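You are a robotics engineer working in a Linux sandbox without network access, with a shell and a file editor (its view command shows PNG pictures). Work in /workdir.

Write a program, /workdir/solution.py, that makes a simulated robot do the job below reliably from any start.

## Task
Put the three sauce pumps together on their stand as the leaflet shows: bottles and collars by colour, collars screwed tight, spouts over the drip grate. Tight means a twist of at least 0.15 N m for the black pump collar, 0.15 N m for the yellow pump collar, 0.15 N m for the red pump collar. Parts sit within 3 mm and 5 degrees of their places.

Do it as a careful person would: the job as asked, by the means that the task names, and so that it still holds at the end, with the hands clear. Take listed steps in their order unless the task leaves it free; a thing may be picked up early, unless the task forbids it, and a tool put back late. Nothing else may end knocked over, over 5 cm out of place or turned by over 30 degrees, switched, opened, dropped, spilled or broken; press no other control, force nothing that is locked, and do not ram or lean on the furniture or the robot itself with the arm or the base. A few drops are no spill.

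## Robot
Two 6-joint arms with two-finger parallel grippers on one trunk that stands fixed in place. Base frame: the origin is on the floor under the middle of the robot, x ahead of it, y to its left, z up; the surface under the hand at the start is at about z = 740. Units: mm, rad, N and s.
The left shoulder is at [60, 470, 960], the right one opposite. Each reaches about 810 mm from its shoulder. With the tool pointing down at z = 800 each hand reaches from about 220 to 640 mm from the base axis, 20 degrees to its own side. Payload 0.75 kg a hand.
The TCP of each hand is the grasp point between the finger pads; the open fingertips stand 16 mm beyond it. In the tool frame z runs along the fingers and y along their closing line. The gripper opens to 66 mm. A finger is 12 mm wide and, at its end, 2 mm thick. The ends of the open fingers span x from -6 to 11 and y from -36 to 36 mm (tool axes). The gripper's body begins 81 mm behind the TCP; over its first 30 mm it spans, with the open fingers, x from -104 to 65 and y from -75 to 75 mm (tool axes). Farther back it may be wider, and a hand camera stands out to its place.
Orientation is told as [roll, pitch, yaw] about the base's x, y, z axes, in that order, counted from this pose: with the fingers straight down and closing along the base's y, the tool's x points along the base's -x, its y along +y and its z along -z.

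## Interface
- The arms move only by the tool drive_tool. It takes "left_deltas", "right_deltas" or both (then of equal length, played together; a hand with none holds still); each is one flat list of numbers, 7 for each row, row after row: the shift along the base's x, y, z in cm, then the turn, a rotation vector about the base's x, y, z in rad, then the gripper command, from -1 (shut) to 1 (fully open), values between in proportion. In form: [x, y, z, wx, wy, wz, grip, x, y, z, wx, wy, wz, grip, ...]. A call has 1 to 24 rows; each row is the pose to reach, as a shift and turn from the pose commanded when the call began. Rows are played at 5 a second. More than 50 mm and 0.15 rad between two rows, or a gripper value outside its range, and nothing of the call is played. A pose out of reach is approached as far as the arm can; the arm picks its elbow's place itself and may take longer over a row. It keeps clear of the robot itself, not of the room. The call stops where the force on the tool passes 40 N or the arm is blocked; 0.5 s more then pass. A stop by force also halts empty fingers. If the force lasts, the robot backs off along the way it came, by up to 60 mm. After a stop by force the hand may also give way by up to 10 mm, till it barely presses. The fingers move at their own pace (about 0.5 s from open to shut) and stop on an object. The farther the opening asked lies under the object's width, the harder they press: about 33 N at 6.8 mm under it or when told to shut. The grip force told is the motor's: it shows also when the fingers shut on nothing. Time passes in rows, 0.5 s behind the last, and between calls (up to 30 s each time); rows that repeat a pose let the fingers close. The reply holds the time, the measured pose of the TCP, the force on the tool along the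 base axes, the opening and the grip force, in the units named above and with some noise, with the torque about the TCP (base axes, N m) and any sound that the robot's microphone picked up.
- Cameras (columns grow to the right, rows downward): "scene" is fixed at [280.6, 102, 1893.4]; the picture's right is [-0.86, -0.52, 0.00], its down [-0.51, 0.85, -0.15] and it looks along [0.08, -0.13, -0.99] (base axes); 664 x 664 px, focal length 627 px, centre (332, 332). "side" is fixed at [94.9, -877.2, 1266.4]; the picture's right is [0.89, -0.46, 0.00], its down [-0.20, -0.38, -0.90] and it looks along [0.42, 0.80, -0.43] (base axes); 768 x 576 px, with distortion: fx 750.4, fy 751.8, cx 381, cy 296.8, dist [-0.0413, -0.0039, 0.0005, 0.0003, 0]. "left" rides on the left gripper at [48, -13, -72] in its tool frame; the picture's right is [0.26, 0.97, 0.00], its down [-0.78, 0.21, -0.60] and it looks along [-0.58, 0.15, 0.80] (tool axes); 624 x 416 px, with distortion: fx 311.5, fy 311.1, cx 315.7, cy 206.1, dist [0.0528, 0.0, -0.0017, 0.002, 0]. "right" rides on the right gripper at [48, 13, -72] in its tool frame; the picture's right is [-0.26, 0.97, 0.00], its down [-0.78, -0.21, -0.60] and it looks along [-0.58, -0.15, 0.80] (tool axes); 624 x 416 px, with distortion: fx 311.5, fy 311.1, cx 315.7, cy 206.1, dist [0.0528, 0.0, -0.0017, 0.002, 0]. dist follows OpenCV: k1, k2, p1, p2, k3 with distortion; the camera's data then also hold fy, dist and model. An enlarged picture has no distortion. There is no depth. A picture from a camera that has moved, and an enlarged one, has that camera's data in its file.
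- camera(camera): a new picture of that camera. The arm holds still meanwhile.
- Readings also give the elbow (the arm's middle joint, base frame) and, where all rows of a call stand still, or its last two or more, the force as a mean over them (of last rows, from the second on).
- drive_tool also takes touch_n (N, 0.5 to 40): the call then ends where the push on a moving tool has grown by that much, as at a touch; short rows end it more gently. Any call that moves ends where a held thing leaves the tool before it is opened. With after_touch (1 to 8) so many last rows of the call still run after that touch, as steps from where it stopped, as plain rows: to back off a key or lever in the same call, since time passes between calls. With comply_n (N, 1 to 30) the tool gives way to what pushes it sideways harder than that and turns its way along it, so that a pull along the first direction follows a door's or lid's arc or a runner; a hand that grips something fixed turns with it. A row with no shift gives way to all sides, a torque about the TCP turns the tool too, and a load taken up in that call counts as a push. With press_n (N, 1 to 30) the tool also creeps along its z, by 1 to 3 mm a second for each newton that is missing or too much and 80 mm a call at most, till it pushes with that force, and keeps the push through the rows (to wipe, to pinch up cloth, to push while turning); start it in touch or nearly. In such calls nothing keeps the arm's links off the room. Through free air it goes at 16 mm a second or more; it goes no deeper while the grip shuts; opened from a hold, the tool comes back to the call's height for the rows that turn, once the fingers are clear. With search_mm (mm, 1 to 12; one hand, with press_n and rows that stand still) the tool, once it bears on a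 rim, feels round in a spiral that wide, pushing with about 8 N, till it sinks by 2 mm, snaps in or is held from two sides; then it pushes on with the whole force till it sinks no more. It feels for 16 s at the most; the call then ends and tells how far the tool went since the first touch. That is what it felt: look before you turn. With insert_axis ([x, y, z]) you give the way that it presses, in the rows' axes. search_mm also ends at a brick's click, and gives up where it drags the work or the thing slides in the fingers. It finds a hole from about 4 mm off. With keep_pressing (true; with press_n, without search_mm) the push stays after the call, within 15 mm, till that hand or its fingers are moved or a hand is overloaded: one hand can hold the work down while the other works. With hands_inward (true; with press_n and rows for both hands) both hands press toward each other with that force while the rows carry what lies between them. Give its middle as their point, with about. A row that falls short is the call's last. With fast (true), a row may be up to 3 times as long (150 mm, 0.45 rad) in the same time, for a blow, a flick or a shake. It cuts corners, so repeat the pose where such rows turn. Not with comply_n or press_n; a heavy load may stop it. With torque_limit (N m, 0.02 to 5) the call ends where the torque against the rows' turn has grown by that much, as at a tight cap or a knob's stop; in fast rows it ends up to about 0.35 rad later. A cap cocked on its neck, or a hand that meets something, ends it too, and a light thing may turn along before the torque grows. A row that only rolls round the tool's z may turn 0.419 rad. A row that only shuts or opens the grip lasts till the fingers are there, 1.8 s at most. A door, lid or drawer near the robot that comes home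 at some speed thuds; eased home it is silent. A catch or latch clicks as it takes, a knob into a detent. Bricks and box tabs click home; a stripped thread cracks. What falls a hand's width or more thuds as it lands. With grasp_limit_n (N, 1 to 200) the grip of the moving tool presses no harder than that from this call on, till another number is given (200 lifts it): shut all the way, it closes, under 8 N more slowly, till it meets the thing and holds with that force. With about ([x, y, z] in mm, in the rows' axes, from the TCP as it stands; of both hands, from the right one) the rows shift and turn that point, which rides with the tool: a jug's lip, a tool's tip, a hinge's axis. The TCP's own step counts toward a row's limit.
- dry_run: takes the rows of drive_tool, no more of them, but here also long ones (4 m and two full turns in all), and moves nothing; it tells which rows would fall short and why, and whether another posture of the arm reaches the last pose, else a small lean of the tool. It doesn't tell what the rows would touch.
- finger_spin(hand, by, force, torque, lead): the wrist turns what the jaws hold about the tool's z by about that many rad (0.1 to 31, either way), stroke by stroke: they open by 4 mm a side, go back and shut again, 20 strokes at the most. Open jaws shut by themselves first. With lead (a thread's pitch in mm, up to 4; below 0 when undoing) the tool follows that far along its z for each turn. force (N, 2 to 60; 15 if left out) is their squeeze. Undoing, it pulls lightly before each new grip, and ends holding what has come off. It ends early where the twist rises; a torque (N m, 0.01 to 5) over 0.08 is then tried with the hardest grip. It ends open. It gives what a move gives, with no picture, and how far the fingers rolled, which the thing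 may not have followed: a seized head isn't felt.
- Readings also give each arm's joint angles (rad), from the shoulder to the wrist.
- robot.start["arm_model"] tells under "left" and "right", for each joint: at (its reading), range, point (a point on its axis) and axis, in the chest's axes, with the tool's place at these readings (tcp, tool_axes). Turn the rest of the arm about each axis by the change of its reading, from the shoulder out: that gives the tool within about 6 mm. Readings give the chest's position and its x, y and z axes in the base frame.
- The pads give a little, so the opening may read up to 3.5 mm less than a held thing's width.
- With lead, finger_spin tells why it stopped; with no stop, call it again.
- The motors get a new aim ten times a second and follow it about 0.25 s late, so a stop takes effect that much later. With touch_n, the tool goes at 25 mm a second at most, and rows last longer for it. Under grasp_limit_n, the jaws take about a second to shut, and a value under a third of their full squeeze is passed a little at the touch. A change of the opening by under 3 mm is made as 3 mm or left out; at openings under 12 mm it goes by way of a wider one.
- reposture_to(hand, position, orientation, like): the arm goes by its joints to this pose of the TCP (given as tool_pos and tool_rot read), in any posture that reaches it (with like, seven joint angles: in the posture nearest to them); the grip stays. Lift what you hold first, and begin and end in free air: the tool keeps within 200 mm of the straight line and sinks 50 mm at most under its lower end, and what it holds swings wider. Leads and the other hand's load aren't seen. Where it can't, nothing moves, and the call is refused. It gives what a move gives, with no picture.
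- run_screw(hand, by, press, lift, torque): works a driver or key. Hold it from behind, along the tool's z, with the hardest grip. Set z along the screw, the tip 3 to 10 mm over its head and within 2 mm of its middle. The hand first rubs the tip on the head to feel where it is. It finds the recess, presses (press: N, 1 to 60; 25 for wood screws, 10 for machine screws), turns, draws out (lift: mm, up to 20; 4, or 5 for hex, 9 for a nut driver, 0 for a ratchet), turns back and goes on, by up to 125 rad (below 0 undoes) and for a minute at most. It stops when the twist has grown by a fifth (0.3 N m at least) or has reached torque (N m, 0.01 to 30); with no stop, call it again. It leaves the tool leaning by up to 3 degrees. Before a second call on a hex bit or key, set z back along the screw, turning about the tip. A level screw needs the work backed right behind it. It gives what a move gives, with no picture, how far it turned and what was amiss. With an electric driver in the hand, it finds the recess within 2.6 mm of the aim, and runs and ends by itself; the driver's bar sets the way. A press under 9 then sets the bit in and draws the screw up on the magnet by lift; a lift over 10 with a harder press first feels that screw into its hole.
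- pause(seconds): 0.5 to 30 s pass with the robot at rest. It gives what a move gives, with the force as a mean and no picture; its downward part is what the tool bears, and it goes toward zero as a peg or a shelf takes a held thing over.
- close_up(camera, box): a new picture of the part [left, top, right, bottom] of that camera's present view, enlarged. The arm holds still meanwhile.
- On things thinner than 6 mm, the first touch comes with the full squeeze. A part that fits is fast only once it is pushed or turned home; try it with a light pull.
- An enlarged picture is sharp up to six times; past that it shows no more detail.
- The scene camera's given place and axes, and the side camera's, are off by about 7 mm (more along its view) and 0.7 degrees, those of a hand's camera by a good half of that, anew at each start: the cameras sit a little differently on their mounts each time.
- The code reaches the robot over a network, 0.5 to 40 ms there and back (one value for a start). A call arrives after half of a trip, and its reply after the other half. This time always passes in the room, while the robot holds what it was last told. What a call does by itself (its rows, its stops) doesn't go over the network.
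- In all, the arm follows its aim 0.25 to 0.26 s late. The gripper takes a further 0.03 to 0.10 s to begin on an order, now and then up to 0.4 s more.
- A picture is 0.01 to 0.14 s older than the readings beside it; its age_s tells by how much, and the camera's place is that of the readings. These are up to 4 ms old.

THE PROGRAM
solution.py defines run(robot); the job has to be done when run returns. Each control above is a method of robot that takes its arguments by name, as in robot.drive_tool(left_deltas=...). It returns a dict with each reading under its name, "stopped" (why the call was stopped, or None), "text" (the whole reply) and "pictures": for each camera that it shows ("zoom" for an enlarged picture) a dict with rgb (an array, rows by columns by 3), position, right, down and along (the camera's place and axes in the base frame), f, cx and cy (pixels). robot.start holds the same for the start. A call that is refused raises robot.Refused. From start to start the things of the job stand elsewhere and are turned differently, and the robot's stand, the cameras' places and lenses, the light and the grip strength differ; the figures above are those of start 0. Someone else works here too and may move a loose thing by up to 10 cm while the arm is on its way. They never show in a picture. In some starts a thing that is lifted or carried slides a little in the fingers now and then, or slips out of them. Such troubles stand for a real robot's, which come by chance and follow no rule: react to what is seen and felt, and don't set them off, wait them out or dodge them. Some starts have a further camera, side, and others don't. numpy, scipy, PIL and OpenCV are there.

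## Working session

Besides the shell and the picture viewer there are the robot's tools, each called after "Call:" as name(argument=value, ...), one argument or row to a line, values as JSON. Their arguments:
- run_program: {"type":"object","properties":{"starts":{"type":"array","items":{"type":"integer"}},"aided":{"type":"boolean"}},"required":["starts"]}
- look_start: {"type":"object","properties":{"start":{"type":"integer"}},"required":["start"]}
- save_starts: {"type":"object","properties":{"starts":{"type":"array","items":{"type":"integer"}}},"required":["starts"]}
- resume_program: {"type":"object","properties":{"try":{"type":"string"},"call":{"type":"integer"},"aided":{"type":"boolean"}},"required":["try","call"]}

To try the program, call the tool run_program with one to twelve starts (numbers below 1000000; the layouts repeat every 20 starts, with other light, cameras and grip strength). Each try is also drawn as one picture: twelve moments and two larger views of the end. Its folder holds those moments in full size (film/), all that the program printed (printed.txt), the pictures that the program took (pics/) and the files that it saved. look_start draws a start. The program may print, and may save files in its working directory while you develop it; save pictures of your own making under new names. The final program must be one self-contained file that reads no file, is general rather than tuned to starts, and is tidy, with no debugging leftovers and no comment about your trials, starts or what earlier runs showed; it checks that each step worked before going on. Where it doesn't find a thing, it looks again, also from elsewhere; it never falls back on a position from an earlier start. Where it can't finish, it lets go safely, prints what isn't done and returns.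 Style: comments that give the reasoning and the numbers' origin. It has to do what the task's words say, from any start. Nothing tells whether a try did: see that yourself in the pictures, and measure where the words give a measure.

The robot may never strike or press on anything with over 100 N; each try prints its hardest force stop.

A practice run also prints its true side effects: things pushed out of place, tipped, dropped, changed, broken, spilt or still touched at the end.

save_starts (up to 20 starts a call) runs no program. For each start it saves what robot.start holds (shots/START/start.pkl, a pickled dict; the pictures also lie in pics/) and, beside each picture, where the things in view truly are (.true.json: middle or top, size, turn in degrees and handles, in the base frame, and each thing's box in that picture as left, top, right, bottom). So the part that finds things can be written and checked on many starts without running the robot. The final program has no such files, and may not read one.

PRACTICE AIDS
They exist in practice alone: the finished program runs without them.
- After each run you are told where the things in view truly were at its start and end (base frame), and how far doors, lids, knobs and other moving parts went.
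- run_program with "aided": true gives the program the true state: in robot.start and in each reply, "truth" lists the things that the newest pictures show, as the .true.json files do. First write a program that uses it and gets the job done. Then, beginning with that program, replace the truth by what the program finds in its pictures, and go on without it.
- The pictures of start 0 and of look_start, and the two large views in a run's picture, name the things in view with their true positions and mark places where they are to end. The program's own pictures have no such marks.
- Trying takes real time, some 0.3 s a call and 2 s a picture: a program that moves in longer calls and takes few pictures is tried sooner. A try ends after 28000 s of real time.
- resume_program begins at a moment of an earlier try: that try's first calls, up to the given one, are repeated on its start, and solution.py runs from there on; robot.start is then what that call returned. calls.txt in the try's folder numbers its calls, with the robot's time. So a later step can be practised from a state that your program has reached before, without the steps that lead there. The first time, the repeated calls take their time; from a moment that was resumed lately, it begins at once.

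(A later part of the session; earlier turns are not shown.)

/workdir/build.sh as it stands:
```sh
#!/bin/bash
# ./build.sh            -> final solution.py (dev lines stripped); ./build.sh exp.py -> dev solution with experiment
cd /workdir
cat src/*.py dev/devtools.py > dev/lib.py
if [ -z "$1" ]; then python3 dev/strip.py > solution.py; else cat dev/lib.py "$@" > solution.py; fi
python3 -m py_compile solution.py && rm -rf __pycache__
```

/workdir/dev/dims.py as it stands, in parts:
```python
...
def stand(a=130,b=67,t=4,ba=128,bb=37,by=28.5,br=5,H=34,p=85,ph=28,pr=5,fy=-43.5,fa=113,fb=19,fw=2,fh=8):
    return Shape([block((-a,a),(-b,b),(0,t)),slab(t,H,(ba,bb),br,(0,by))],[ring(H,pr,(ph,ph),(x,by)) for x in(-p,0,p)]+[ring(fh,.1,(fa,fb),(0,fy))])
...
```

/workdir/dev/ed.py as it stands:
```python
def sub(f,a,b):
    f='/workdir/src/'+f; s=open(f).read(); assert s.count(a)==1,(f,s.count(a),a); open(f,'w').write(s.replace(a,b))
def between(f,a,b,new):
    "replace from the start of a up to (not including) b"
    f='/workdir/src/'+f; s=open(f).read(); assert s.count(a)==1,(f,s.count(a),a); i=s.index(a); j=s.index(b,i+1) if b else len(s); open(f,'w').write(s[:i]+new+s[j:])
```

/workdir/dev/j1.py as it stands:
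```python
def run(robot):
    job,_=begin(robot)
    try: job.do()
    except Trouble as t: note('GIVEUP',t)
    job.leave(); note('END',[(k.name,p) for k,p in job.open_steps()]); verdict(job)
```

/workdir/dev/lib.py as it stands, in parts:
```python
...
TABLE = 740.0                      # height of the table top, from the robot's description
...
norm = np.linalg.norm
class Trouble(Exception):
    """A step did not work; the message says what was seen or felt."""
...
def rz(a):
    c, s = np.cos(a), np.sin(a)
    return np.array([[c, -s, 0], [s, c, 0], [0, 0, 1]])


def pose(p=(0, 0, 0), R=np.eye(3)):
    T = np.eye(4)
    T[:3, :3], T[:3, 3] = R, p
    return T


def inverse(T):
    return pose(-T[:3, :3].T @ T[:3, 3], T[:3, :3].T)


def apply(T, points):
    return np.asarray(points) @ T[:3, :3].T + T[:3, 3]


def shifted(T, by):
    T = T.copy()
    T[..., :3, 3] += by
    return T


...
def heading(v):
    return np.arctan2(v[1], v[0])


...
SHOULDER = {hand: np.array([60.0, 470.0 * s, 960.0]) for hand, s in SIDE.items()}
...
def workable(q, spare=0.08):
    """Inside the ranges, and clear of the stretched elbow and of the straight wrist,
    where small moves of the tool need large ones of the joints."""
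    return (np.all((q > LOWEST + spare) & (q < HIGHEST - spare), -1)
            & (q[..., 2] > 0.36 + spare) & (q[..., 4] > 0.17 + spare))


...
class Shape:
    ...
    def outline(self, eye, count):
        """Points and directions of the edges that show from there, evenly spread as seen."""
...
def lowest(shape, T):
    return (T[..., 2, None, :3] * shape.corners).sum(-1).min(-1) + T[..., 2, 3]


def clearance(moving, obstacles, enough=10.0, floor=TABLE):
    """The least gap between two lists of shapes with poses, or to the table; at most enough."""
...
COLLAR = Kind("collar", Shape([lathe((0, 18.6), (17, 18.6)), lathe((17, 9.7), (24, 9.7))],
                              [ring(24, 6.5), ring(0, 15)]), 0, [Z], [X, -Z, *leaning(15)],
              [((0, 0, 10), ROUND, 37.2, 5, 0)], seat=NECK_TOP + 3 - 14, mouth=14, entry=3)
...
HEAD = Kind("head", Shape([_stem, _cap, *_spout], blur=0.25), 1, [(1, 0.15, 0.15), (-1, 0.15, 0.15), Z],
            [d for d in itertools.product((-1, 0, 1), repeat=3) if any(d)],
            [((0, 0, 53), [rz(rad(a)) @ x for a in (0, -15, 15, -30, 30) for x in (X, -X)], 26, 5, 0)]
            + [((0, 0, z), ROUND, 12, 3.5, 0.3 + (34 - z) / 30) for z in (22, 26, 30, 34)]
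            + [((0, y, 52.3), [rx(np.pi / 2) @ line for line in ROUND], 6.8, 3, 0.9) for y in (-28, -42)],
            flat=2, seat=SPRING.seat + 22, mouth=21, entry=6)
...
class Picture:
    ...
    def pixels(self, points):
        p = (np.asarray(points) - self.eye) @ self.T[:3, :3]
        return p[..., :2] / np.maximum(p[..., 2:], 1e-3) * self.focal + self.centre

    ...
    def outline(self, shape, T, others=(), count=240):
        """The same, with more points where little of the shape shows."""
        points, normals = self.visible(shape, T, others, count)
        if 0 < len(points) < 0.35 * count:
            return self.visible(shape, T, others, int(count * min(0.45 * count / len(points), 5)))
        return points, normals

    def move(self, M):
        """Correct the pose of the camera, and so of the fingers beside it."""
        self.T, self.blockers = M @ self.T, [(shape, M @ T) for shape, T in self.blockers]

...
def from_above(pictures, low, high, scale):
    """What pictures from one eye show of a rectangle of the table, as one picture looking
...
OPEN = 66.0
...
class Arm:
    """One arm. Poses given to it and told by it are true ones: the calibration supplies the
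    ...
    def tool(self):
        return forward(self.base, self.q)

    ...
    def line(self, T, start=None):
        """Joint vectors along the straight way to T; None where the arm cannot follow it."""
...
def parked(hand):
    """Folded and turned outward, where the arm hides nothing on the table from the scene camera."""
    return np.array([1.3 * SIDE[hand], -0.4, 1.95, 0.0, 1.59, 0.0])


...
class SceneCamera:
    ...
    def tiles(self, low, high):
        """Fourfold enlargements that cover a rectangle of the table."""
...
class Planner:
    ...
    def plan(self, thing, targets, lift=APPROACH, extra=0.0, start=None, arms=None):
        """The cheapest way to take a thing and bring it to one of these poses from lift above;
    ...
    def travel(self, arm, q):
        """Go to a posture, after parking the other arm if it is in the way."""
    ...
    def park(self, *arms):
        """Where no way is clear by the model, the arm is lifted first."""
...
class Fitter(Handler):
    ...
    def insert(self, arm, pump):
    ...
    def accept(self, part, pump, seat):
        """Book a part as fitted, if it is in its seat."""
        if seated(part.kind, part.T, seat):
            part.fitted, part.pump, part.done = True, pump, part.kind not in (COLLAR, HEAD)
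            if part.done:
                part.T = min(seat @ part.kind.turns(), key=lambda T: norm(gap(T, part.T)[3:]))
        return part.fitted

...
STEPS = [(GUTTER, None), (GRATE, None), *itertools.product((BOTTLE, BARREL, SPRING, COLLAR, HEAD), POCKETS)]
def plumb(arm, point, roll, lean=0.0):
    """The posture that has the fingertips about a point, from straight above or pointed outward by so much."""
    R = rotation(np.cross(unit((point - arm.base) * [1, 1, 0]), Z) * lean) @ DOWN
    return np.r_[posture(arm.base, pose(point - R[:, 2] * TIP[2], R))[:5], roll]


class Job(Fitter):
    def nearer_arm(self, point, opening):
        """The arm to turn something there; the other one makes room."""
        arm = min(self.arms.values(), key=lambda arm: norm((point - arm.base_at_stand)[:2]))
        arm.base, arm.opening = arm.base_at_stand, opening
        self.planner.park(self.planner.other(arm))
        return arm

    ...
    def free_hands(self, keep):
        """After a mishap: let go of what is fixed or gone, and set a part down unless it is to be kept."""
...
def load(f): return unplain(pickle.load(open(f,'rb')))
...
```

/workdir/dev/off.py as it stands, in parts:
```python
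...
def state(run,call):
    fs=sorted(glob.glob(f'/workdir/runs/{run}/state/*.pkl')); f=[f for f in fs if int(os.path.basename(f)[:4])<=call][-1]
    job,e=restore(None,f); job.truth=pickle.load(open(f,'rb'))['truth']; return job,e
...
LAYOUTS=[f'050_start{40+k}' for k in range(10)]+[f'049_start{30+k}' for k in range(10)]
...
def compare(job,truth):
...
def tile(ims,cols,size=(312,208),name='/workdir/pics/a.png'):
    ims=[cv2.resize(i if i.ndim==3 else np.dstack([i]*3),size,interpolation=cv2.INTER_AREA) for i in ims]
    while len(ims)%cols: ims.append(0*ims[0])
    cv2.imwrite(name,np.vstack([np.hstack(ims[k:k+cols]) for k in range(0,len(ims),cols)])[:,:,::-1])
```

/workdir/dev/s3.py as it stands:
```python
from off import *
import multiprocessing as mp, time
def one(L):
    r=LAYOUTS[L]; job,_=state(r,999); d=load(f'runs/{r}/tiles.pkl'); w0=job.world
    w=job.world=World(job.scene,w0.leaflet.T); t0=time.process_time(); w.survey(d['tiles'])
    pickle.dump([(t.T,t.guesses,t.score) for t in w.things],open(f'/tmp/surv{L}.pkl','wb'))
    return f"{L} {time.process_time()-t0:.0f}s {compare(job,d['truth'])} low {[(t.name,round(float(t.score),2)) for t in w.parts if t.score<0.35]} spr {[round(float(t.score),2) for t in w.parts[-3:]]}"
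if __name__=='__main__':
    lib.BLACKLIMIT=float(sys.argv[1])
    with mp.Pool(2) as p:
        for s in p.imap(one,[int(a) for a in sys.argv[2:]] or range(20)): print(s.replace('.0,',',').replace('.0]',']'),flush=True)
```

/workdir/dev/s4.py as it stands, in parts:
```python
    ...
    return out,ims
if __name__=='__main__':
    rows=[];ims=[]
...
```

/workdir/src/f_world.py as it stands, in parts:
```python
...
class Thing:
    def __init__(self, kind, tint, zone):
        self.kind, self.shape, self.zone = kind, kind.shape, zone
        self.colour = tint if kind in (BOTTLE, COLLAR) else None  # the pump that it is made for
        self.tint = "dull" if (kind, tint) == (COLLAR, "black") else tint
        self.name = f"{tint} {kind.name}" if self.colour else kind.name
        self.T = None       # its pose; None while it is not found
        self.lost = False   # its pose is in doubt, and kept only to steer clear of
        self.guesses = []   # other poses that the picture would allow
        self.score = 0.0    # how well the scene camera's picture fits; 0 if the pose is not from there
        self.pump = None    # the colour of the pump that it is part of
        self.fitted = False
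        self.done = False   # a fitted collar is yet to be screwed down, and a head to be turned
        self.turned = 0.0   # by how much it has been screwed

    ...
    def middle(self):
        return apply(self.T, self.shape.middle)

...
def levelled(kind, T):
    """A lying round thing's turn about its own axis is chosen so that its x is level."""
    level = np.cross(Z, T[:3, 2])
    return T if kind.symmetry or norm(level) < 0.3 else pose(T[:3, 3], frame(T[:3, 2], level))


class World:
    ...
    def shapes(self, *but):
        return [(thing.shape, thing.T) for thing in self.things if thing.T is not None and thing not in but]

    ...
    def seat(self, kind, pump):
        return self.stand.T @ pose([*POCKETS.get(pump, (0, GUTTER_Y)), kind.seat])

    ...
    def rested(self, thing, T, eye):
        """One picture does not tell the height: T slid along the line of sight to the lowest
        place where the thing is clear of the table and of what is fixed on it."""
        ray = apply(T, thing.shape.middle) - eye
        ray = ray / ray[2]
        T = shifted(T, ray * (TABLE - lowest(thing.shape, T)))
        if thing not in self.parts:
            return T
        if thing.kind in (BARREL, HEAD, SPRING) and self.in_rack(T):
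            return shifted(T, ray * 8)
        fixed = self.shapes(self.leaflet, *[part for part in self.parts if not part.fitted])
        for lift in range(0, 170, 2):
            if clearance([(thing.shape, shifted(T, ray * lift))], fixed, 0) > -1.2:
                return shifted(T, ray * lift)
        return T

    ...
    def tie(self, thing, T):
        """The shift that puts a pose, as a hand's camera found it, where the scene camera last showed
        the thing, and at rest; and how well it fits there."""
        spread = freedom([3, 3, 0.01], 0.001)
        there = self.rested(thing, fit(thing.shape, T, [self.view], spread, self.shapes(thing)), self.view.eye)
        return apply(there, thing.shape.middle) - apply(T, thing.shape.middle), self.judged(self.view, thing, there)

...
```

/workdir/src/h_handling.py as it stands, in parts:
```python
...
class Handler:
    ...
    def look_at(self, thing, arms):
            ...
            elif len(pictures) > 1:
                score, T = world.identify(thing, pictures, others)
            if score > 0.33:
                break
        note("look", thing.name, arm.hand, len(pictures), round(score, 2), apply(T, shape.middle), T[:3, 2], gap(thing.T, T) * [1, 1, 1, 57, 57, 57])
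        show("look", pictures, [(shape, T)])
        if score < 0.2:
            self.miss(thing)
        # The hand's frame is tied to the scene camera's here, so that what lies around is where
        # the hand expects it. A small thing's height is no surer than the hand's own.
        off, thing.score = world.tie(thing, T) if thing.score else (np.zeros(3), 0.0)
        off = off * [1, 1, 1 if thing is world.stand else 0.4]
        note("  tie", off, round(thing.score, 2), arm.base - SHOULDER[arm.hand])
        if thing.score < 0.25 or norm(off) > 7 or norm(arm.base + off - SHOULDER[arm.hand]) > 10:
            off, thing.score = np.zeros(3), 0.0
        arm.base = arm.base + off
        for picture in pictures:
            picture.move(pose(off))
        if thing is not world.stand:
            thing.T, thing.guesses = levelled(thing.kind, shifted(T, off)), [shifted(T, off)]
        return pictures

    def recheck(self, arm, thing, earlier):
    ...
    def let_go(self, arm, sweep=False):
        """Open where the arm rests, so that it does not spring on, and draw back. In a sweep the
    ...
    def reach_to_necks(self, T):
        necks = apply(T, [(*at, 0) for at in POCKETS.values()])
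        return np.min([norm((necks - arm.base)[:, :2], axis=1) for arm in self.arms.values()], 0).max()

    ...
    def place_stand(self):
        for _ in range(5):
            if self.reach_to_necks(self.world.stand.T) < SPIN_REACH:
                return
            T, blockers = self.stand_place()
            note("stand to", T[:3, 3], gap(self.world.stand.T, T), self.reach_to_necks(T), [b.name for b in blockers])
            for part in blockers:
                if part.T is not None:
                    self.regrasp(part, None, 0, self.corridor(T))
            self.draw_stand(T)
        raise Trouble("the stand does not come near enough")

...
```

View /workdir/pics/a.png

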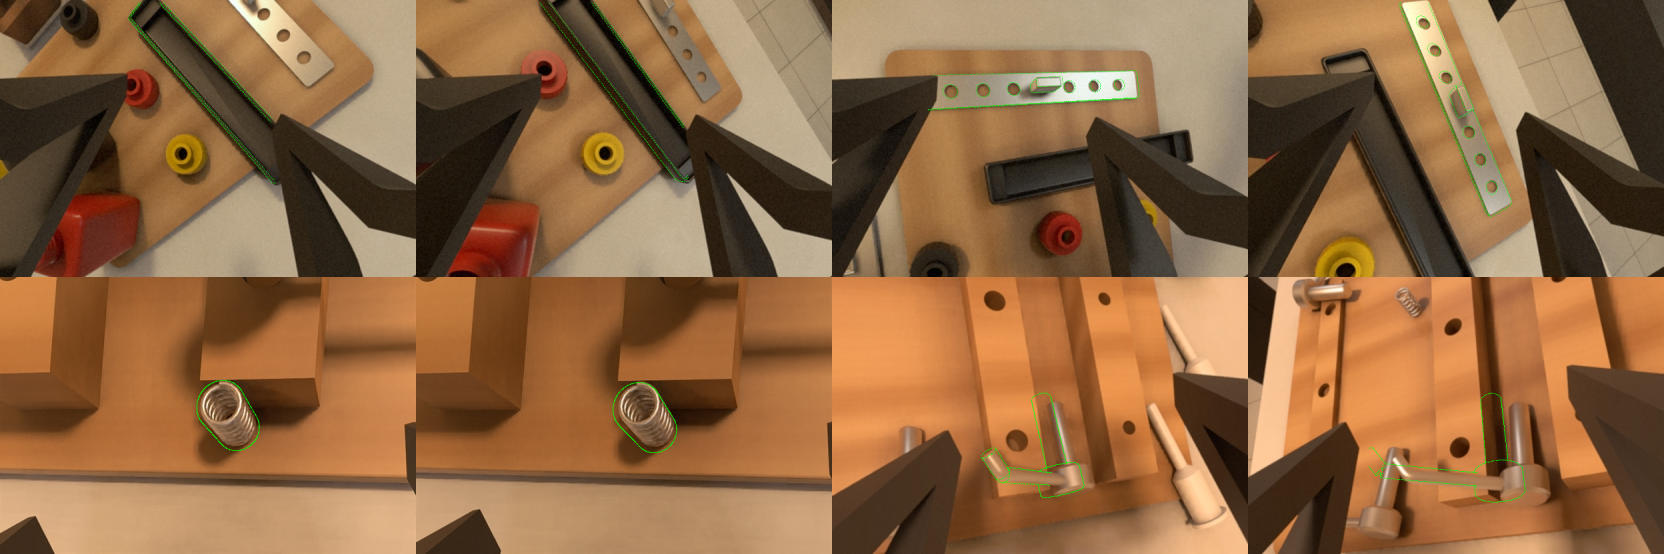

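```bash
cd /workdir; python3 - <<'EOF'
import sys; sys.path.insert(0,'dev')
from ed import *
sub('f_world.py','''            if clearance([(thing.shape, shifted(T, ray * lift))], fixed, 0) > -1.2:
                return shifted(T, ray * lift)
''','''            there = shifted(T, ray * lift)
            depth = -clearance([(thing.shape, there)], fixed, 0)
            # What cuts a little into a wall lies beside it, not on top of it.
            if depth < 1.2 or (depth < 4 and any(clearance([(thing.shape, shifted(there, 3 * way))], fixed, 0) > -1.2
                                                 for way in (X, Y, -X, -Y))):
                return there
''')
between('h_handling.py',"        # The hand's frame is tied to",'        return pictures\n','''        # The hand's frame is tied to the scene camera's here, so that what lies around is where the hand
        # expects it. Of a difference in height, more than half comes from the depth in the close views.
        off, thing.score = world.tie(thing, T) if thing.score else (np.zeros(3), 0.0)
        own = off * [1, 1, 1 if thing is world.stand else 0.4]
        note("  tie", off, round(thing.score, 2), arm.base - SHOULDER[arm.hand])
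        if thing.score > 0.25 and norm(off) < 8 and norm(arm.base + own - SHOULDER[arm.hand]) < 10:
            arm.base, T = arm.base + own, shifted(T, off)
            for picture in pictures:
                picture.move(pose(own))
        else:
            thing.score = 0.0
        if thing is not world.stand:
            thing.T, thing.guesses = levelled(thing.kind, T), [T]
''')
EOF
./build.sh dev/j1.py
cat > dev/p5.py <<'EOF'
"""kinematic dry run: p5.py mode layouts...   mode: 0 as is, s<dx>,<dy> stand moved, r<seed> random part moves"""
from off import *
import multiprocessing as mp, time, types, io, traceback
LOG=[]
def follow(self,corners,pace=1,opening=None,**o):
    self.motors=corners[-1]-self.offsets; self.lag=np.zeros(6); self.moves=getattr(self,'moves',0)+1
    if not self.load: self.width=self.opening
def close_in(self,T,*a,**k):
    p=self.line(T)
    if p is None: raise Trouble('close_in out of reach')
    follow(self,p); return 0.0
def grip(self,opening,**o): self.opening=opening; self.width=opening if opening else getattr(self,'want',10)-1
Arm.follow=follow; Arm.close_in=close_in; Arm.grip=grip; Arm.make_sure=lambda s:None; Arm.nudge=lambda *a,**k:None
Arm.read=lambda s,r:None
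Arm.picture=lambda s,*a:types.SimpleNamespace(eye=(s.tool@s.mount)[:3,3],hand=s.hand,move=lambda M:None)
def together(m):
    for a,c in m.items(): follow(a,c)
lib.follow_together=together
World.identify=lambda s,t,p,o:(0.5,t.T); World.tie=lambda s,t,T:(np.zeros(3),0.5); lib.matched=lambda k,T,*a:(0.5,T); lib.show=lambda *a:None; lib.checkpoint=lambda *a,**k:None
def note(*w):
    if w[0]=='TROUBLE': LOG.append(f'!{w[2]}' if isinstance(w[2],Trouble) else traceback.format_exc())
    if w[0]=='stand to': LOG.append(f'stand{np.round(w[2][:2]).astype(int).tolist()}{w[4] or ""}')
lib.note=note
def survey(s):
    s.planner.park(*s.arms.values())
    for t in s.world.things:
        if t.lost: t.lost=False; t.T=shifted(t.T,Z*(TABLE-lowest(t.shape,t.T))) if lowest(t.shape,t.T)<TABLE+3 else t.T
Job.survey=survey; Job.recheck=lambda *a:None
take0=Job.take
def take(s,plan,p):
    plan.arm.want=plan.width; take0(s,plan,p); s.costs.append((round(float(plan.cost),1),plan.thing.name))
Job.take=take
reg0=Job.regrasp
def regrasp(s,part,*a,**k): LOG.append('regrasp '+part.name); reg0(s,part,*a,**k)
Job.regrasp=regrasp
draw0=Job.draw_stand
def draw(s,T): LOG.append('leg'); draw0(s,T)
Job.draw_stand=draw
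Job.registered=lambda s,l,*a:-l.tool[2,2]>0.3
def put_in(s,arm,lookers,pump,seat,foot):
    part=arm.load; kind=part.kind
    if len(lookers)<2: LOG.append(f'{len(lookers)} lookers for {part.name}')
    for l,q in lookers:
        if q is not None:
            try: s.planner.travel(l,q)
            except NoWay as e: LOG.append(f'noway looker {part.name}')
    arm.close_in(shifted(seat,Z*(kind.mouth-kind.entry))@arm.grasp)
    s.let_go(arm); part.T=seat; s.accept(part,pump,seat)
Job.put_in=put_in
def screw(s,c):
    neck=s.world.seat(COLLAR,c.pump)[:3,3]; arm=s.nearer_arm(neck,54); s.planner.travel(arm,plumb(arm,neck+Z*33,-2.6))
    for roll in (-2.6,0,2.3):
        q=plumb(arm,neck+Z*7,roll)
        if not workable(q,-0.03): raise Trouble('screw reach')
    c.done=True
Job.screw=screw
def aim(s,h): h.T=s.world.seat(HEAD,h.pump); h.done=True
Job.aim_spout=aim
def look_around(s,t): raise Trouble('not found '+t.name)
Job.look_around=look_around
def moved(w,t,d):
    T=shifted(t.T,np.r_[d,0])
    if t is not w.stand: T=w.rested(t,T,np.r_[apply(T,t.shape.middle)[:2],1e5])
    ok=clearance([(t.shape,T)],w.shapes(t),0,0)>-1.3 and lowest(t.shape,T)<TABLE+10 and apply(inverse(w.front)@T,t.shape.middle)[0]>25
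    if ok: t.T=T
    return ok
def one(arg):
    mode,L=arg; LOG.clear(); job,_=state(LAYOUTS[L],999); w=job.world; job.costs=[]; job.robot=types.SimpleNamespace(pause=lambda **k:None); t0=time.process_time()
    if os.path.exists(f'/workdir/dev/surv/surv{L}.pkl'):
        for t,(T,g,sc) in zip(w.things,pickle.load(open(f'/workdir/dev/surv/surv{L}.pkl','rb'))): t.T,t.guesses,t.score=T,g,sc
    for h,a in job.arms.items(): a.width=a.opening=OPEN; follow(a,[parked(h)])
    if mode[0]=='s':
        if not moved(w,w.stand,[float(x) for x in mode[1:].split(',')]): return f'{L} -'
    if mode[0]=='r':
        g=np.random.default_rng([int(mode[1:]),L])
        for t in w.parts:
            if t.T is not None and g.random()<0.5: any(moved(w,t,g.uniform(50,100)*rz(g.uniform(0,6.3))[:2,0]) for _ in range(10))
    head=f'{L} stand {w.stand.T[:2,3].round()} {np.degrees(heading(w.stand.T[:3,0])):.0f}'
    def tries(f,*a):
        for k in range(4):
            try:
                job.planner.mishaps=k
                if k: job.free_hands(keep=k%3); job.survey()
                return f(*a) or True
            except Exception as e: note('TROUBLE',0,e)
    ok=tries(job.place_stand)
    for kind,pump in STEPS*(mode[0]!='s')*bool(ok):
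        if not tries(job.fit_part,kind,pump):
            LOG.append(f'FAILED {kind.name} {pump}')
            for a in job.arms.values(): a.load=None
            p=[p for p in w.parts if p.kind is kind and not p.fitted and p.colour in(None,pump)][0]
            if p.T is not None: LOG.append(f'at {p.middle.round()} {p.T[:3,2]}')
            p.T=w.seat(kind,pump); p.fitted=p.done=True; p.pump=pump
    short=[k+(f' x{n}' if n>1 else '') for k,n in ((k,len(list(g))) for k,g in itertools.groupby(LOG))]
    return f"{head} {time.process_time()-t0:.0f}s reach {job.reach_to_necks(w.stand.T):.0f} {sorted(job.costs)[-2:]} "+'; '.join(short)
if __name__=='__main__':
    with mp.Pool(2) as p:
        for s in p.imap(one,[(m,int(a)) for m in sys.argv[1].split('/') for a in sys.argv[2:] or range(20)]): print(s,flush=True)
EOF
mkdir -p dev/surv; cp /tmp/surv*.pkl dev/surv/ 2>/dev/null; ls dev/surv | wc -l; time python3 dev/p5.py 0 0 1 2 3
```

```text
20
0 stand [507.   9.] -91 69s reach 554 [(1.5, 'head'), (1.5, 'head')] stand[-150, -30]['head']; regrasp head; leg
1 stand [454.  19.] -9 66s reach 558 [(3.1, 'head'), (4.5, 'barrel')] stand[-80, 50]; leg; regrasp grate; !no hand can take the grate as it lies; regrasp grate; !no hand can take the grate as it lies; regrasp grate; !no hand can take the grate as it lies; regrasp grate; !no hand can take the grate as it lies; FAILED grate None; at [308. 302. 755.] [-0.39  0.01  0.92]; !not found black bottle x4; FAILED bottle black; regrasp barrel
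2 stand [479. -15.] -103 45s reach 553 [(2.5, 'barrel'), (2.9, 'black bottle')] stand[-110, -10]; leg
3 stand [498. -21.] -91 62s reach 555 [(3.9, 'barrel'), (4.2, 'barrel')] stand[-130, 50]['head']; regrasp head; leg; regrasp head; !not found head x4; FAILED head red
real	2m12.011s
user	4m2.770s
sys	0m0.350s
```

```bash
cd /workdir; cat > /tmp/v.py <<'EOF'
import sys; sys.path.insert(0,'/workdir/dev')
from off import *
ims=[]
for L in (1,3,4,6):
    r=LAYOUTS[L]; job,_=state(r,999); d=load(f'runs/{r}/tiles.pkl'); w=job.world
    for t,(T,g,sc) in zip(w.things,pickle.load(open(f'/workdir/dev/surv/surv{L}.pkl','rb'))): t.T,t.guesses,t.score=T,g,sc
    v=from_above(d['tiles'],np.array([200,-600.]),np.array([860,640.]),0.8); im=v.rgb.copy()
    for s,T in w.shapes(w.leaflet):
        for u in v.pixels(v.outline(s,T,[],300)[0]).astype(int): im[u[1],u[0]]=(0,255,0)
    ims.append(im); print(L,compare(job,d['truth']))
tile(ims,2,(900,480))
EOF
python3 /tmp/v.py; ls -la /tmp/surv1.pkl; (time python3 dev/p5.py 0 $(seq 4 19)) > /tmp/p5.txt 2>&1 &
```

```text
1 [('black bottle', 'lost'), ('barrel', [3.0, 7.0, -11.0], 108, 91, 0.52), ('spring', [7.0, 5.0, 1.0], 62, 0, 0.88)]
3 [('head', 'lost'), ('spring', [4.0, 9.0, -1.0], 27, 0, 0.68)]
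4 [('gutter', [-2.0, 15.0, -8.0], 15, 0, 0.45), ('head', [3.0, 6.0, -9.0], 83, 81, 0.38), ('head', [6.0, 6.0, -16.0], 72, 81, 0.37), ('spring', [2.0, 10.0, -1.0], 36, 0, 0.77), ('spring', [2.0, 8.0, -1.0], 29, 0, 0.72)]
6 [('barrel', [1.0, 10.0, -9.0], 103, 94, 0.47), ('spring', [0.0, 5.0, -1.0], 22, 0, 0.89), ('spring', [-3.0, 6.0, 0.0], 52, 0, 0.81)]
-rw-r--r-- 1 agent agent 10791 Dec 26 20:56 /tmp/surv1.pkl
```

View /workdir/pics/a.png

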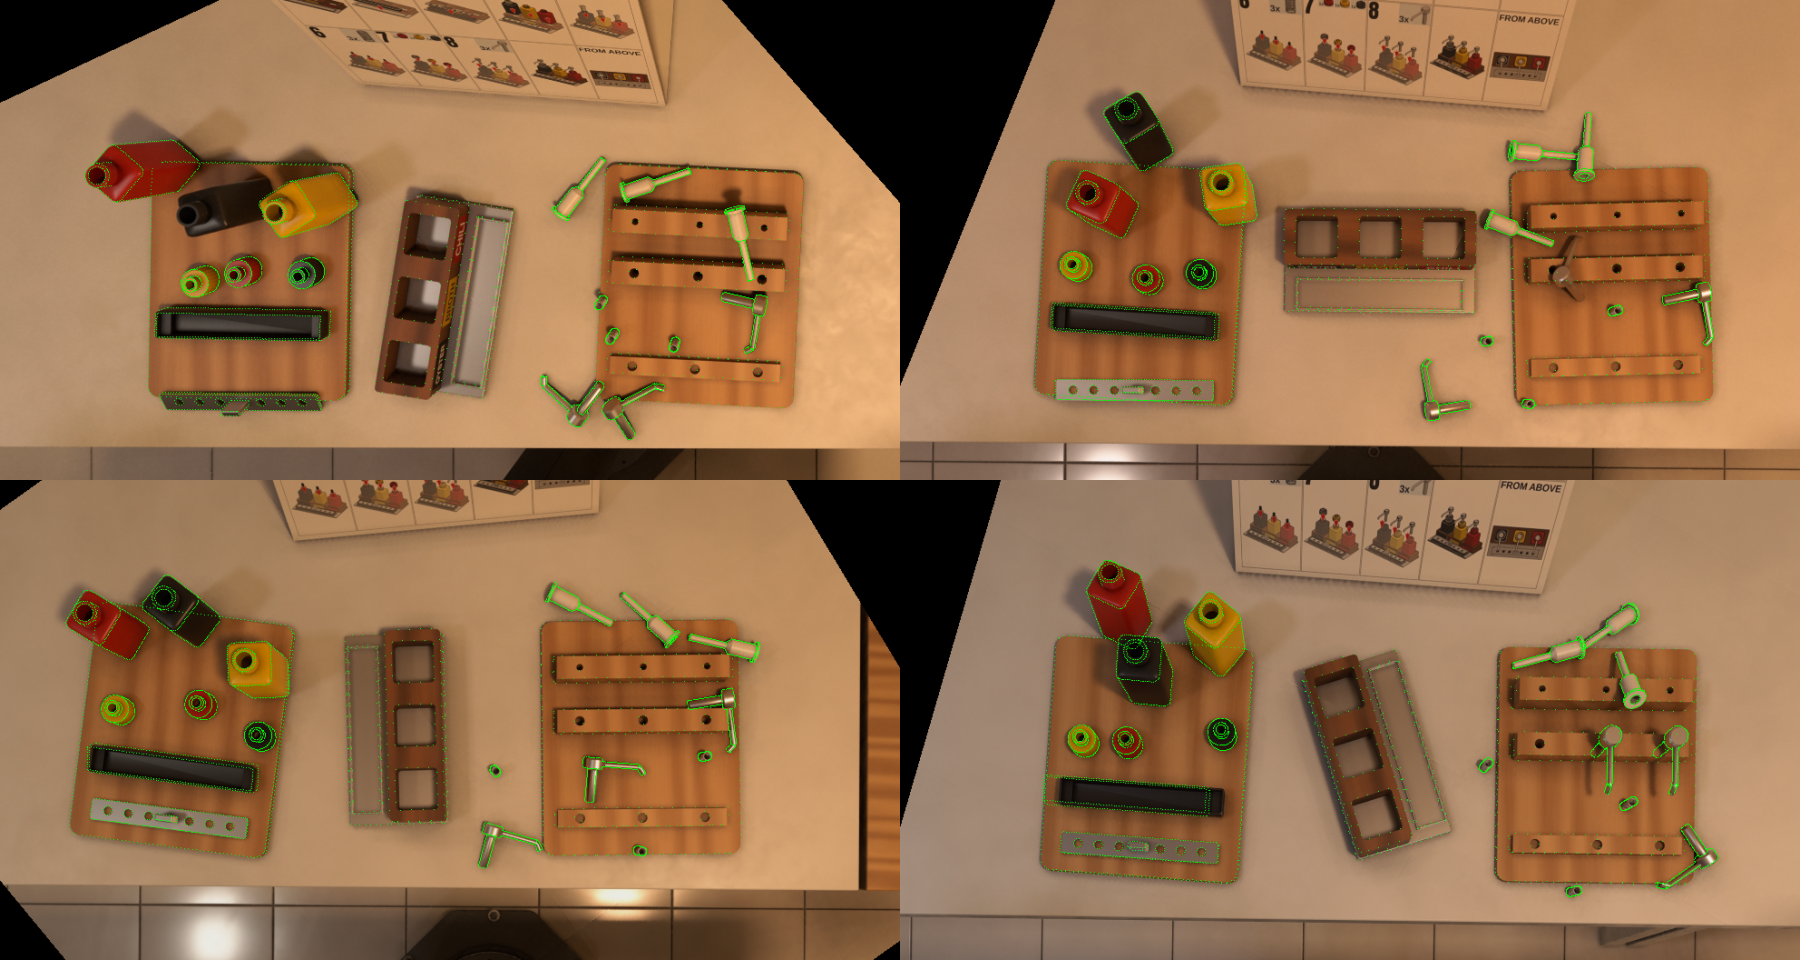

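```bash
cd /workdir; sleep 480; cat /tmp/p5.txt
```

```text
4 stand [517.  93.] -178 65s reach 554 [(1.6, 'head'), (1.7, 'head')] stand[-100, 70]; leg; regrasp barrel; !no hand can take the barrel as it lies; regrasp barrel; !no hand can take the barrel as it lies; regrasp barrel; !no hand can take the barrel as it lies; regrasp barrel; !no hand can take the barrel as it lies; FAILED barrel red; at [ 679. -159.  757.] [0.43 0.9  0.11]
5 stand [505. -24.] -91 66s reach 560 [(1.8, 'barrel'), (1.9, 'barrel')] stand[-120, 60]; leg; regrasp gutter; !no hand can take the gutter as it lies; regrasp gutter; !no hand can take the gutter as it lies; regrasp gutter; !no hand can take the gutter as it lies; regrasp gutter; !no hand can take the gutter as it lies; FAILED gutter None; at [410. 311. 763.] [ 0.08 -0.04 -1.  ]; regrasp barrel
6 stand [480. -16.] 17 52s reach 557 [(2.7, 'barrel'), (7.1, 'head')] stand[-80, 60]; leg
7 stand [462.  91.] -22 86s reach 554 [(2.4, 'head'), (3.6, 'barrel')] stand[-50, 50]; leg; regrasp barrel; !no hand can take the barrel as it lies; regrasp barrel; !no hand can take the barrel as it lies; regrasp barrel; !no hand can take the barrel as it lies; regrasp barrel; !no hand can take the barrel as it lies; FAILED barrel black; at [ 517. -112.  767.] [ 0.86  0.41 -0.3 ]; regrasp barrel; regrasp head
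8 stand [508.  39.] -97 11s reach 645 [] stand[-120, 10]['grate']; regrasp grate; !no hand can take the grate as it lies; stand[-120, 10]['grate']; regrasp grate; !no hand can take the grate as it lies; stand[-120, 10]['grate']; regrasp grate; !no hand can take the grate as it lies; stand[-120, 10]['grate']; regrasp grate; !no hand can take the grate as it lies
9 stand [504.  35.] -90 66s reach 556 [(1.8, 'head'), (2.0, 'head')] stand[-120, 10]['head', 'spring']; regrasp head; regrasp spring; leg
10 stand [440.  44.] -124 68s reach 552 [(2.1, 'barrel'), (3.1, 'barrel')] stand[-60, 10]; leg; regrasp barrel x2; !no hand can take the barrel as it lies; regrasp barrel; !no hand can take the barrel as it lies; regrasp barrel; !no hand can take the barrel as it lies; regrasp barrel; !no hand can take the barrel as it lies; FAILED barrel red; at [ 604. -256.  758.] [0.06 1.   0.07]
11 stand [502.  -9.] -90 61s reach 552 [(2.3, 'barrel'), (3.5, 'barrel')] stand[-150, 30]['spring']; regrasp spring; leg
12 stand [491. -10.] 23 91s reach 551 [(3.4, 'head'), (6.8, 'head')] stand[-100, 40]; leg; regrasp barrel x2; regrasp head
13 stand [532.  97.] -92 92s reach 561 [(2.1, 'head'), (2.3, 'head')] stand[-160, 10]; leg; regrasp yellow bottle; !no hand can take the yellow bottle as it lies; regrasp yellow bottle; !no hand can take the yellow bottle as it lies; regrasp yellow bottle; !no hand can take the yellow bottle as it lies; regrasp yellow bottle; !no hand can take the yellow bottle as it lies; FAILED bottle yellow; at [660. 192. 769.] [-0.09 -1.    0.  ]; regrasp barrel; !no hand can take the barrel as it lies; regrasp barrel; !no hand can take the barrel as it lies; regrasp barrel; !no hand can take the barrel as it lies; regrasp barrel; !no hand can take the barrel as it lies; FAILED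 barrel yellow; at [ 672. -122.  755.] [ 1.   -0.04  0.05]; regrasp barrel; !no hand can take the barrel as it lies; regrasp barrel; !no hand can take the barrel as it lies; regrasp barrel; !no hand can take the barrel as it lies; regrasp barrel; !no hand can take the barrel as it lies; FAILED barrel red; at [ 711. -269.  750.] [-0.06  1.    0.07]
14 stand [533. -40.] 171 82s reach 556 [(2.4, 'black bottle'), (4.4, 'black bottle')] stand[-90, -80]; leg; regrasp gutter; !there is no room to set the gutter down; regrasp gutter; !there is no room to set the gutter down; regrasp gutter; !there is no room to set the gutter down; regrasp gutter; !there is no room to set the gutter down; FAILED gutter None; at [480. 246. 762.] [-0.1   0.04  0.99]; regrasp grate; !there is no room to set the grate down; regrasp grate; !there is no room to set the grate down; regrasp grate; !there is no room to set the grate down; regrasp grate; !there is no room to set the grate down; FAILED grate None; at [413. 246. 761.] [-0.02  0.02  1.  ]; regrasp black bottle x2; regrasp barrel; !no hand can take the barrel as it lies; regrasp barrel; !no hand can take the barrel as it lies; regrasp barrel; !no hand can take the barrel as it lies; regrasp barrel; !no hand can take the barrel as it lies; FAILED barrel red; at [ 684. -329.  760.] [ 0.94  0.32 -0.13]; regrasp black collar
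15 stand [504. -14.] -90 56s reach 556 [(1.9, 'head'), (2.1, 'barrel')] stand[-120, -30]['head']; regrasp head; leg
16 stand [496. -78.] -15 0s reach 659 [] !there is no room for the stand within the hands' reach x4
17 stand [478. -16.] -92 90s reach 554 [(1.6, 'head'), (1.9, 'head')] stand[-100, -20]; leg; regrasp barrel; !no hand can take the barrel as it lies; regrasp barrel; !no hand can take the barrel as it lies; regrasp barrel; !no hand can take the barrel as it lies; regrasp barrel; !no hand can take the barrel as it lies; FAILED barrel yellow; at [ 522. -427.  758.] [0.26 0.96 0.09]; regrasp barrel; !no hand can take the barrel as it lies; regrasp barrel; !no hand can take the barrel as it lies; regrasp barrel; !no hand can take the barrel as it lies; regrasp barrel; !no hand can take the barrel as it lies; FAILED barrel red; at [ 685. -261.  749.] [-0.4   0.91  0.09]
```

```bash
cd /workdir; sleep 45; tail -n +15 /tmp/p5.txt | cut -c1-400; (time python3 dev/s3.py 0; cp /tmp/surv*.pkl dev/surv/) > /tmp/s3.txt 2>&1 & cd /workdir; sed -i 's/for L in (1,3,4,6)/for L in map(int,sys.argv[1:])/' /tmp/v.py; cp /tmp/v.py dev/lv.py; python3 dev/lv.py 8 13 14 16
```

```text
18 stand [485.  15.] 18 132s reach 551 [(2.5, 'black bottle'), (5.3, 'head')] stand[-90, 30]; leg; regrasp black bottle x8; !the bottle cannot be brought to its place; regrasp black bottle x8; !the bottle cannot be brought to its place; regrasp black bottle x8; !the bottle cannot be brought to its place; regrasp black bottle x8; !the bottle cannot be brought to its place; FAILED bottle black; at [
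8 [('gutter', [12.0, -3.0, -9.0], 6, 0, 0.52), ('head', [8.0, -11.0, -25.0], 70, 81, 0.45), ('spring', [6.0, -2.0, -1.0], 31, 0, 0.79), ('spring', [5.0, -1.0, 0.0], 51, 0, 0.74)]
13 [('gutter', [1.0, -1.0, -8.0], 7, 0, 0.46), ('head', [9.0, -24.0, -47.0], 89, 34, 0.36), ('spring', [-1.0, 3.0, 3.0], 74, 0, 0.87), ('spring', [-1.0, 1.0, -2.0], 44, 0, 0.71)]
14 [('spring', [-8.0, 2.0, -2.0], 74, 90, 0.85)]
16 [('spring', [-2.0, 4.0, 1.0], 61, 0, 0.97), ('spring', [-2.0, 3.0, 0.0], 54, 0, 0.86), ('spring', [-3.0, 5.0, 2.0], 70, 0, 0.84)]
```

View /workdir/pics/a.png

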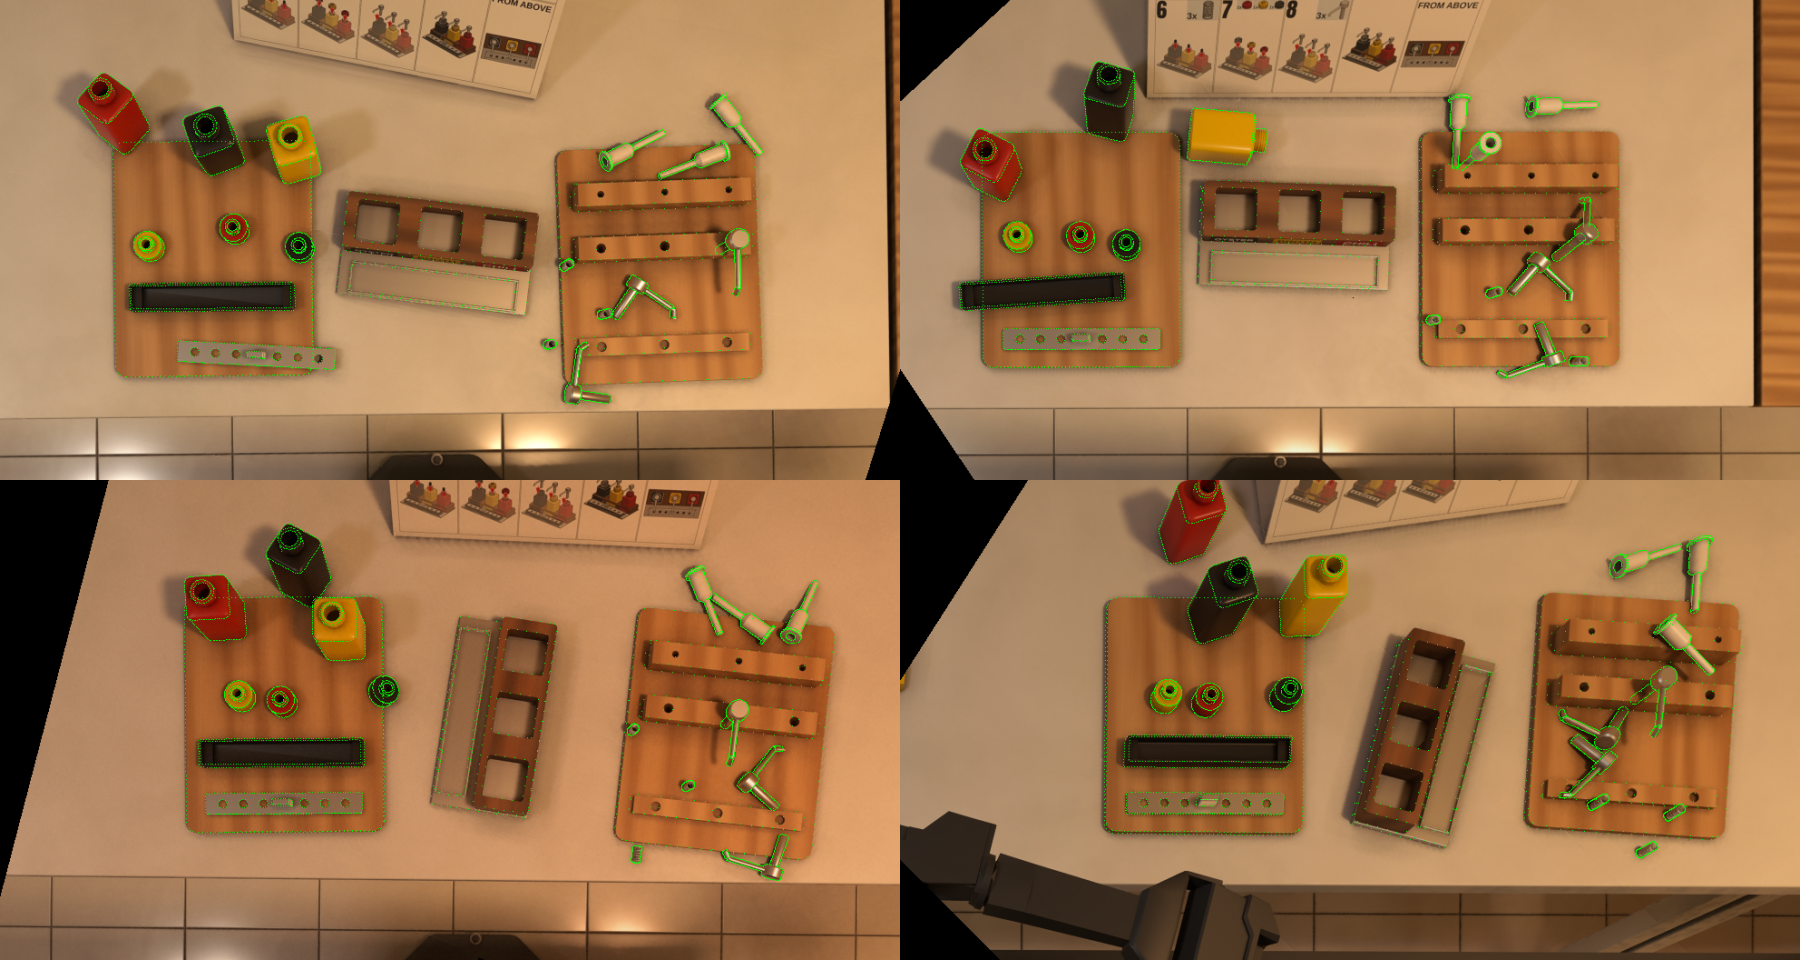

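```bash
cd /workdir; grep -h -e "stand to" -e "stand at" -e drawn -e "take stand" runs/048_*/log.txt | sed -e 's/  */ /g' | cut -c1-170; cat /tmp/s3.txt | cut -c1-260
```

```text
[47 t92 c36] stand to [367.77 -29.25 740.05] [-140. -40. 0. 0. 0. 0.] 554.9400033594508 ['head', 'spring']
[102 t167 c61] stand to [377.77 -29.25 740.05] [-130. -40. 0. 0. 0. 0.] 556.6613091487457 []
[105 t181 c62] take stand left cost 0.47 tool [532.42 53.02 775.53] [ 0.5 -0.01 -0.87] grasp [-42.5 24.23 35.39] 49
[117 t197 c62] drawn [ 5.08 4.35 -0.42 -0. -0.01 0.03]
[134 t208 c66] stand at [368.48 -25.25 740.01] -1.591735864936582 553.9622707513878
[48 t84 c32] stand to [373.87 69.88 740.09] [-80. 50. 0. 0. 0. 0.] 556.9918492301531 []
[50 t86 c33] take stand left cost 0.05 tool [416.12 52.76 776.02] [-0. -0. -1.] grasp [-42.5 26.5 36. ] 49
[62 t107 c33] drawn [-3.14 -1.47 -0.22 0.01 0.01 -0.01]
[80 t118 c37] stand at [374.44 74.31 740.03] -0.15240901401469323 553.4742077170672
[47 t88 c34] stand to [371.12 -22.28 740.07] [-110. -10. 0. 0. 0. 0.] 555.5501658019574 []
[49 t90 c35] take stand right cost 0.29 tool [496.86 -59.71 775.97] [ 0.33 -0.08 -0.94] grasp [42.5 26.28 35.96] 49
[62 t107 c35] drawn [ 6.56 -3.08 -0.23 -0. 0. 0.01]
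[79 t118 c40] stand at [363.36 -22.27 740.02] -1.824423389422716 550.2743957375278
[43 t79 c34] stand to [376.17 32.15 740.6 ] [-120. 50. 0. 0. 0. 0.] 556.7050874144969 ['head']
[91 t130 c53] stand to [383.86 25.47 740.01] [-190. 30. 0. 0. 0. -0.1] 568.1529751702087 []
[105 t136 c56] stand to [383.86 25.47 740.01] [-190. 30. 0. 0. 0. -0.1] 568.1529751702087 []
[119 t142 c60] stand to [383.86 25.47 740.01] [-190. 30. 0. 0. 0. -0.1] 568.1529751702087 []
[133 t148 c64] stand to [383.86 25.47 740.01] [-190. 30. 0. 0. 0. -0.1] 568.1529751702087 []
[147 t154 c68] stand to [383.86 25.47 740.01] [-190. 30. 0. 0. 0. -0.1] 568.1529751702087 []
[161 t160 c72] stand to [383.86 25.47 740.01] [-190. 30. 0. 0. 0. -0.1] 568.1529751702087 []
[175 t166 c75] stand to [383.86 25.47 740.01] [-190. 30. 0. 0. 0. -0.1] 568.1529751702087 []
[46 t80 c32] stand to [427.17 158.74 740.19] [-90. 60. 0. 0. 0. 0.] 564.0761807486576 []
[48 t82 c33] take stand left cost 0.12 tool [475.61 68.95 776.68] [ 0. -0.17 -0.98] grasp [42.5 28.39 36.16] 49
[62 t109 c33] drawn [-0.59 -1.4 -0.68 0. 0.01 0. ]
[80 t120 c37] stand at [424.29 161.72 740.02] -3.123098361012944 560.4107055325857
[43 t82 c35] stand to [401.06 41.95 740.23] [-80. 60. 0. 0. 0. 0.] 557.504998734788 []
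[45 t84 c35] take stand left cost 0.08 tool [432. -3.19 776.27] [ 0.05 -0.17 -0.98] grasp [-42.5 28.61 36.16] 49
[57 t105 c36] drawn [-0.77 -1.68 0.14 0. 0.01 0.01]
[73 t115 c40] stand at [399.3 45.99 740.02] 0.27951126173156093 553.7023328782226
0 35s [('head', [-6, -10, -12], 68, 71, 0.44), ('spring', [-6, -3, 2], 66, 0, 0.9), ('spring', [-7, -3, 4], 84, 0, 0.86)] low [] spr [0.96, 0.9, 0.86]
1 40s [('spring', [7, 5, 2], 67, 0, 0.88), ('spring', [6, 6, 0], 53, 0, 0.87), ('spring', [6, 6, 1], 57, 0, 0.84)] low [('black bottle', 0.27)] spr [0.88, 0.87, 0.84]
```

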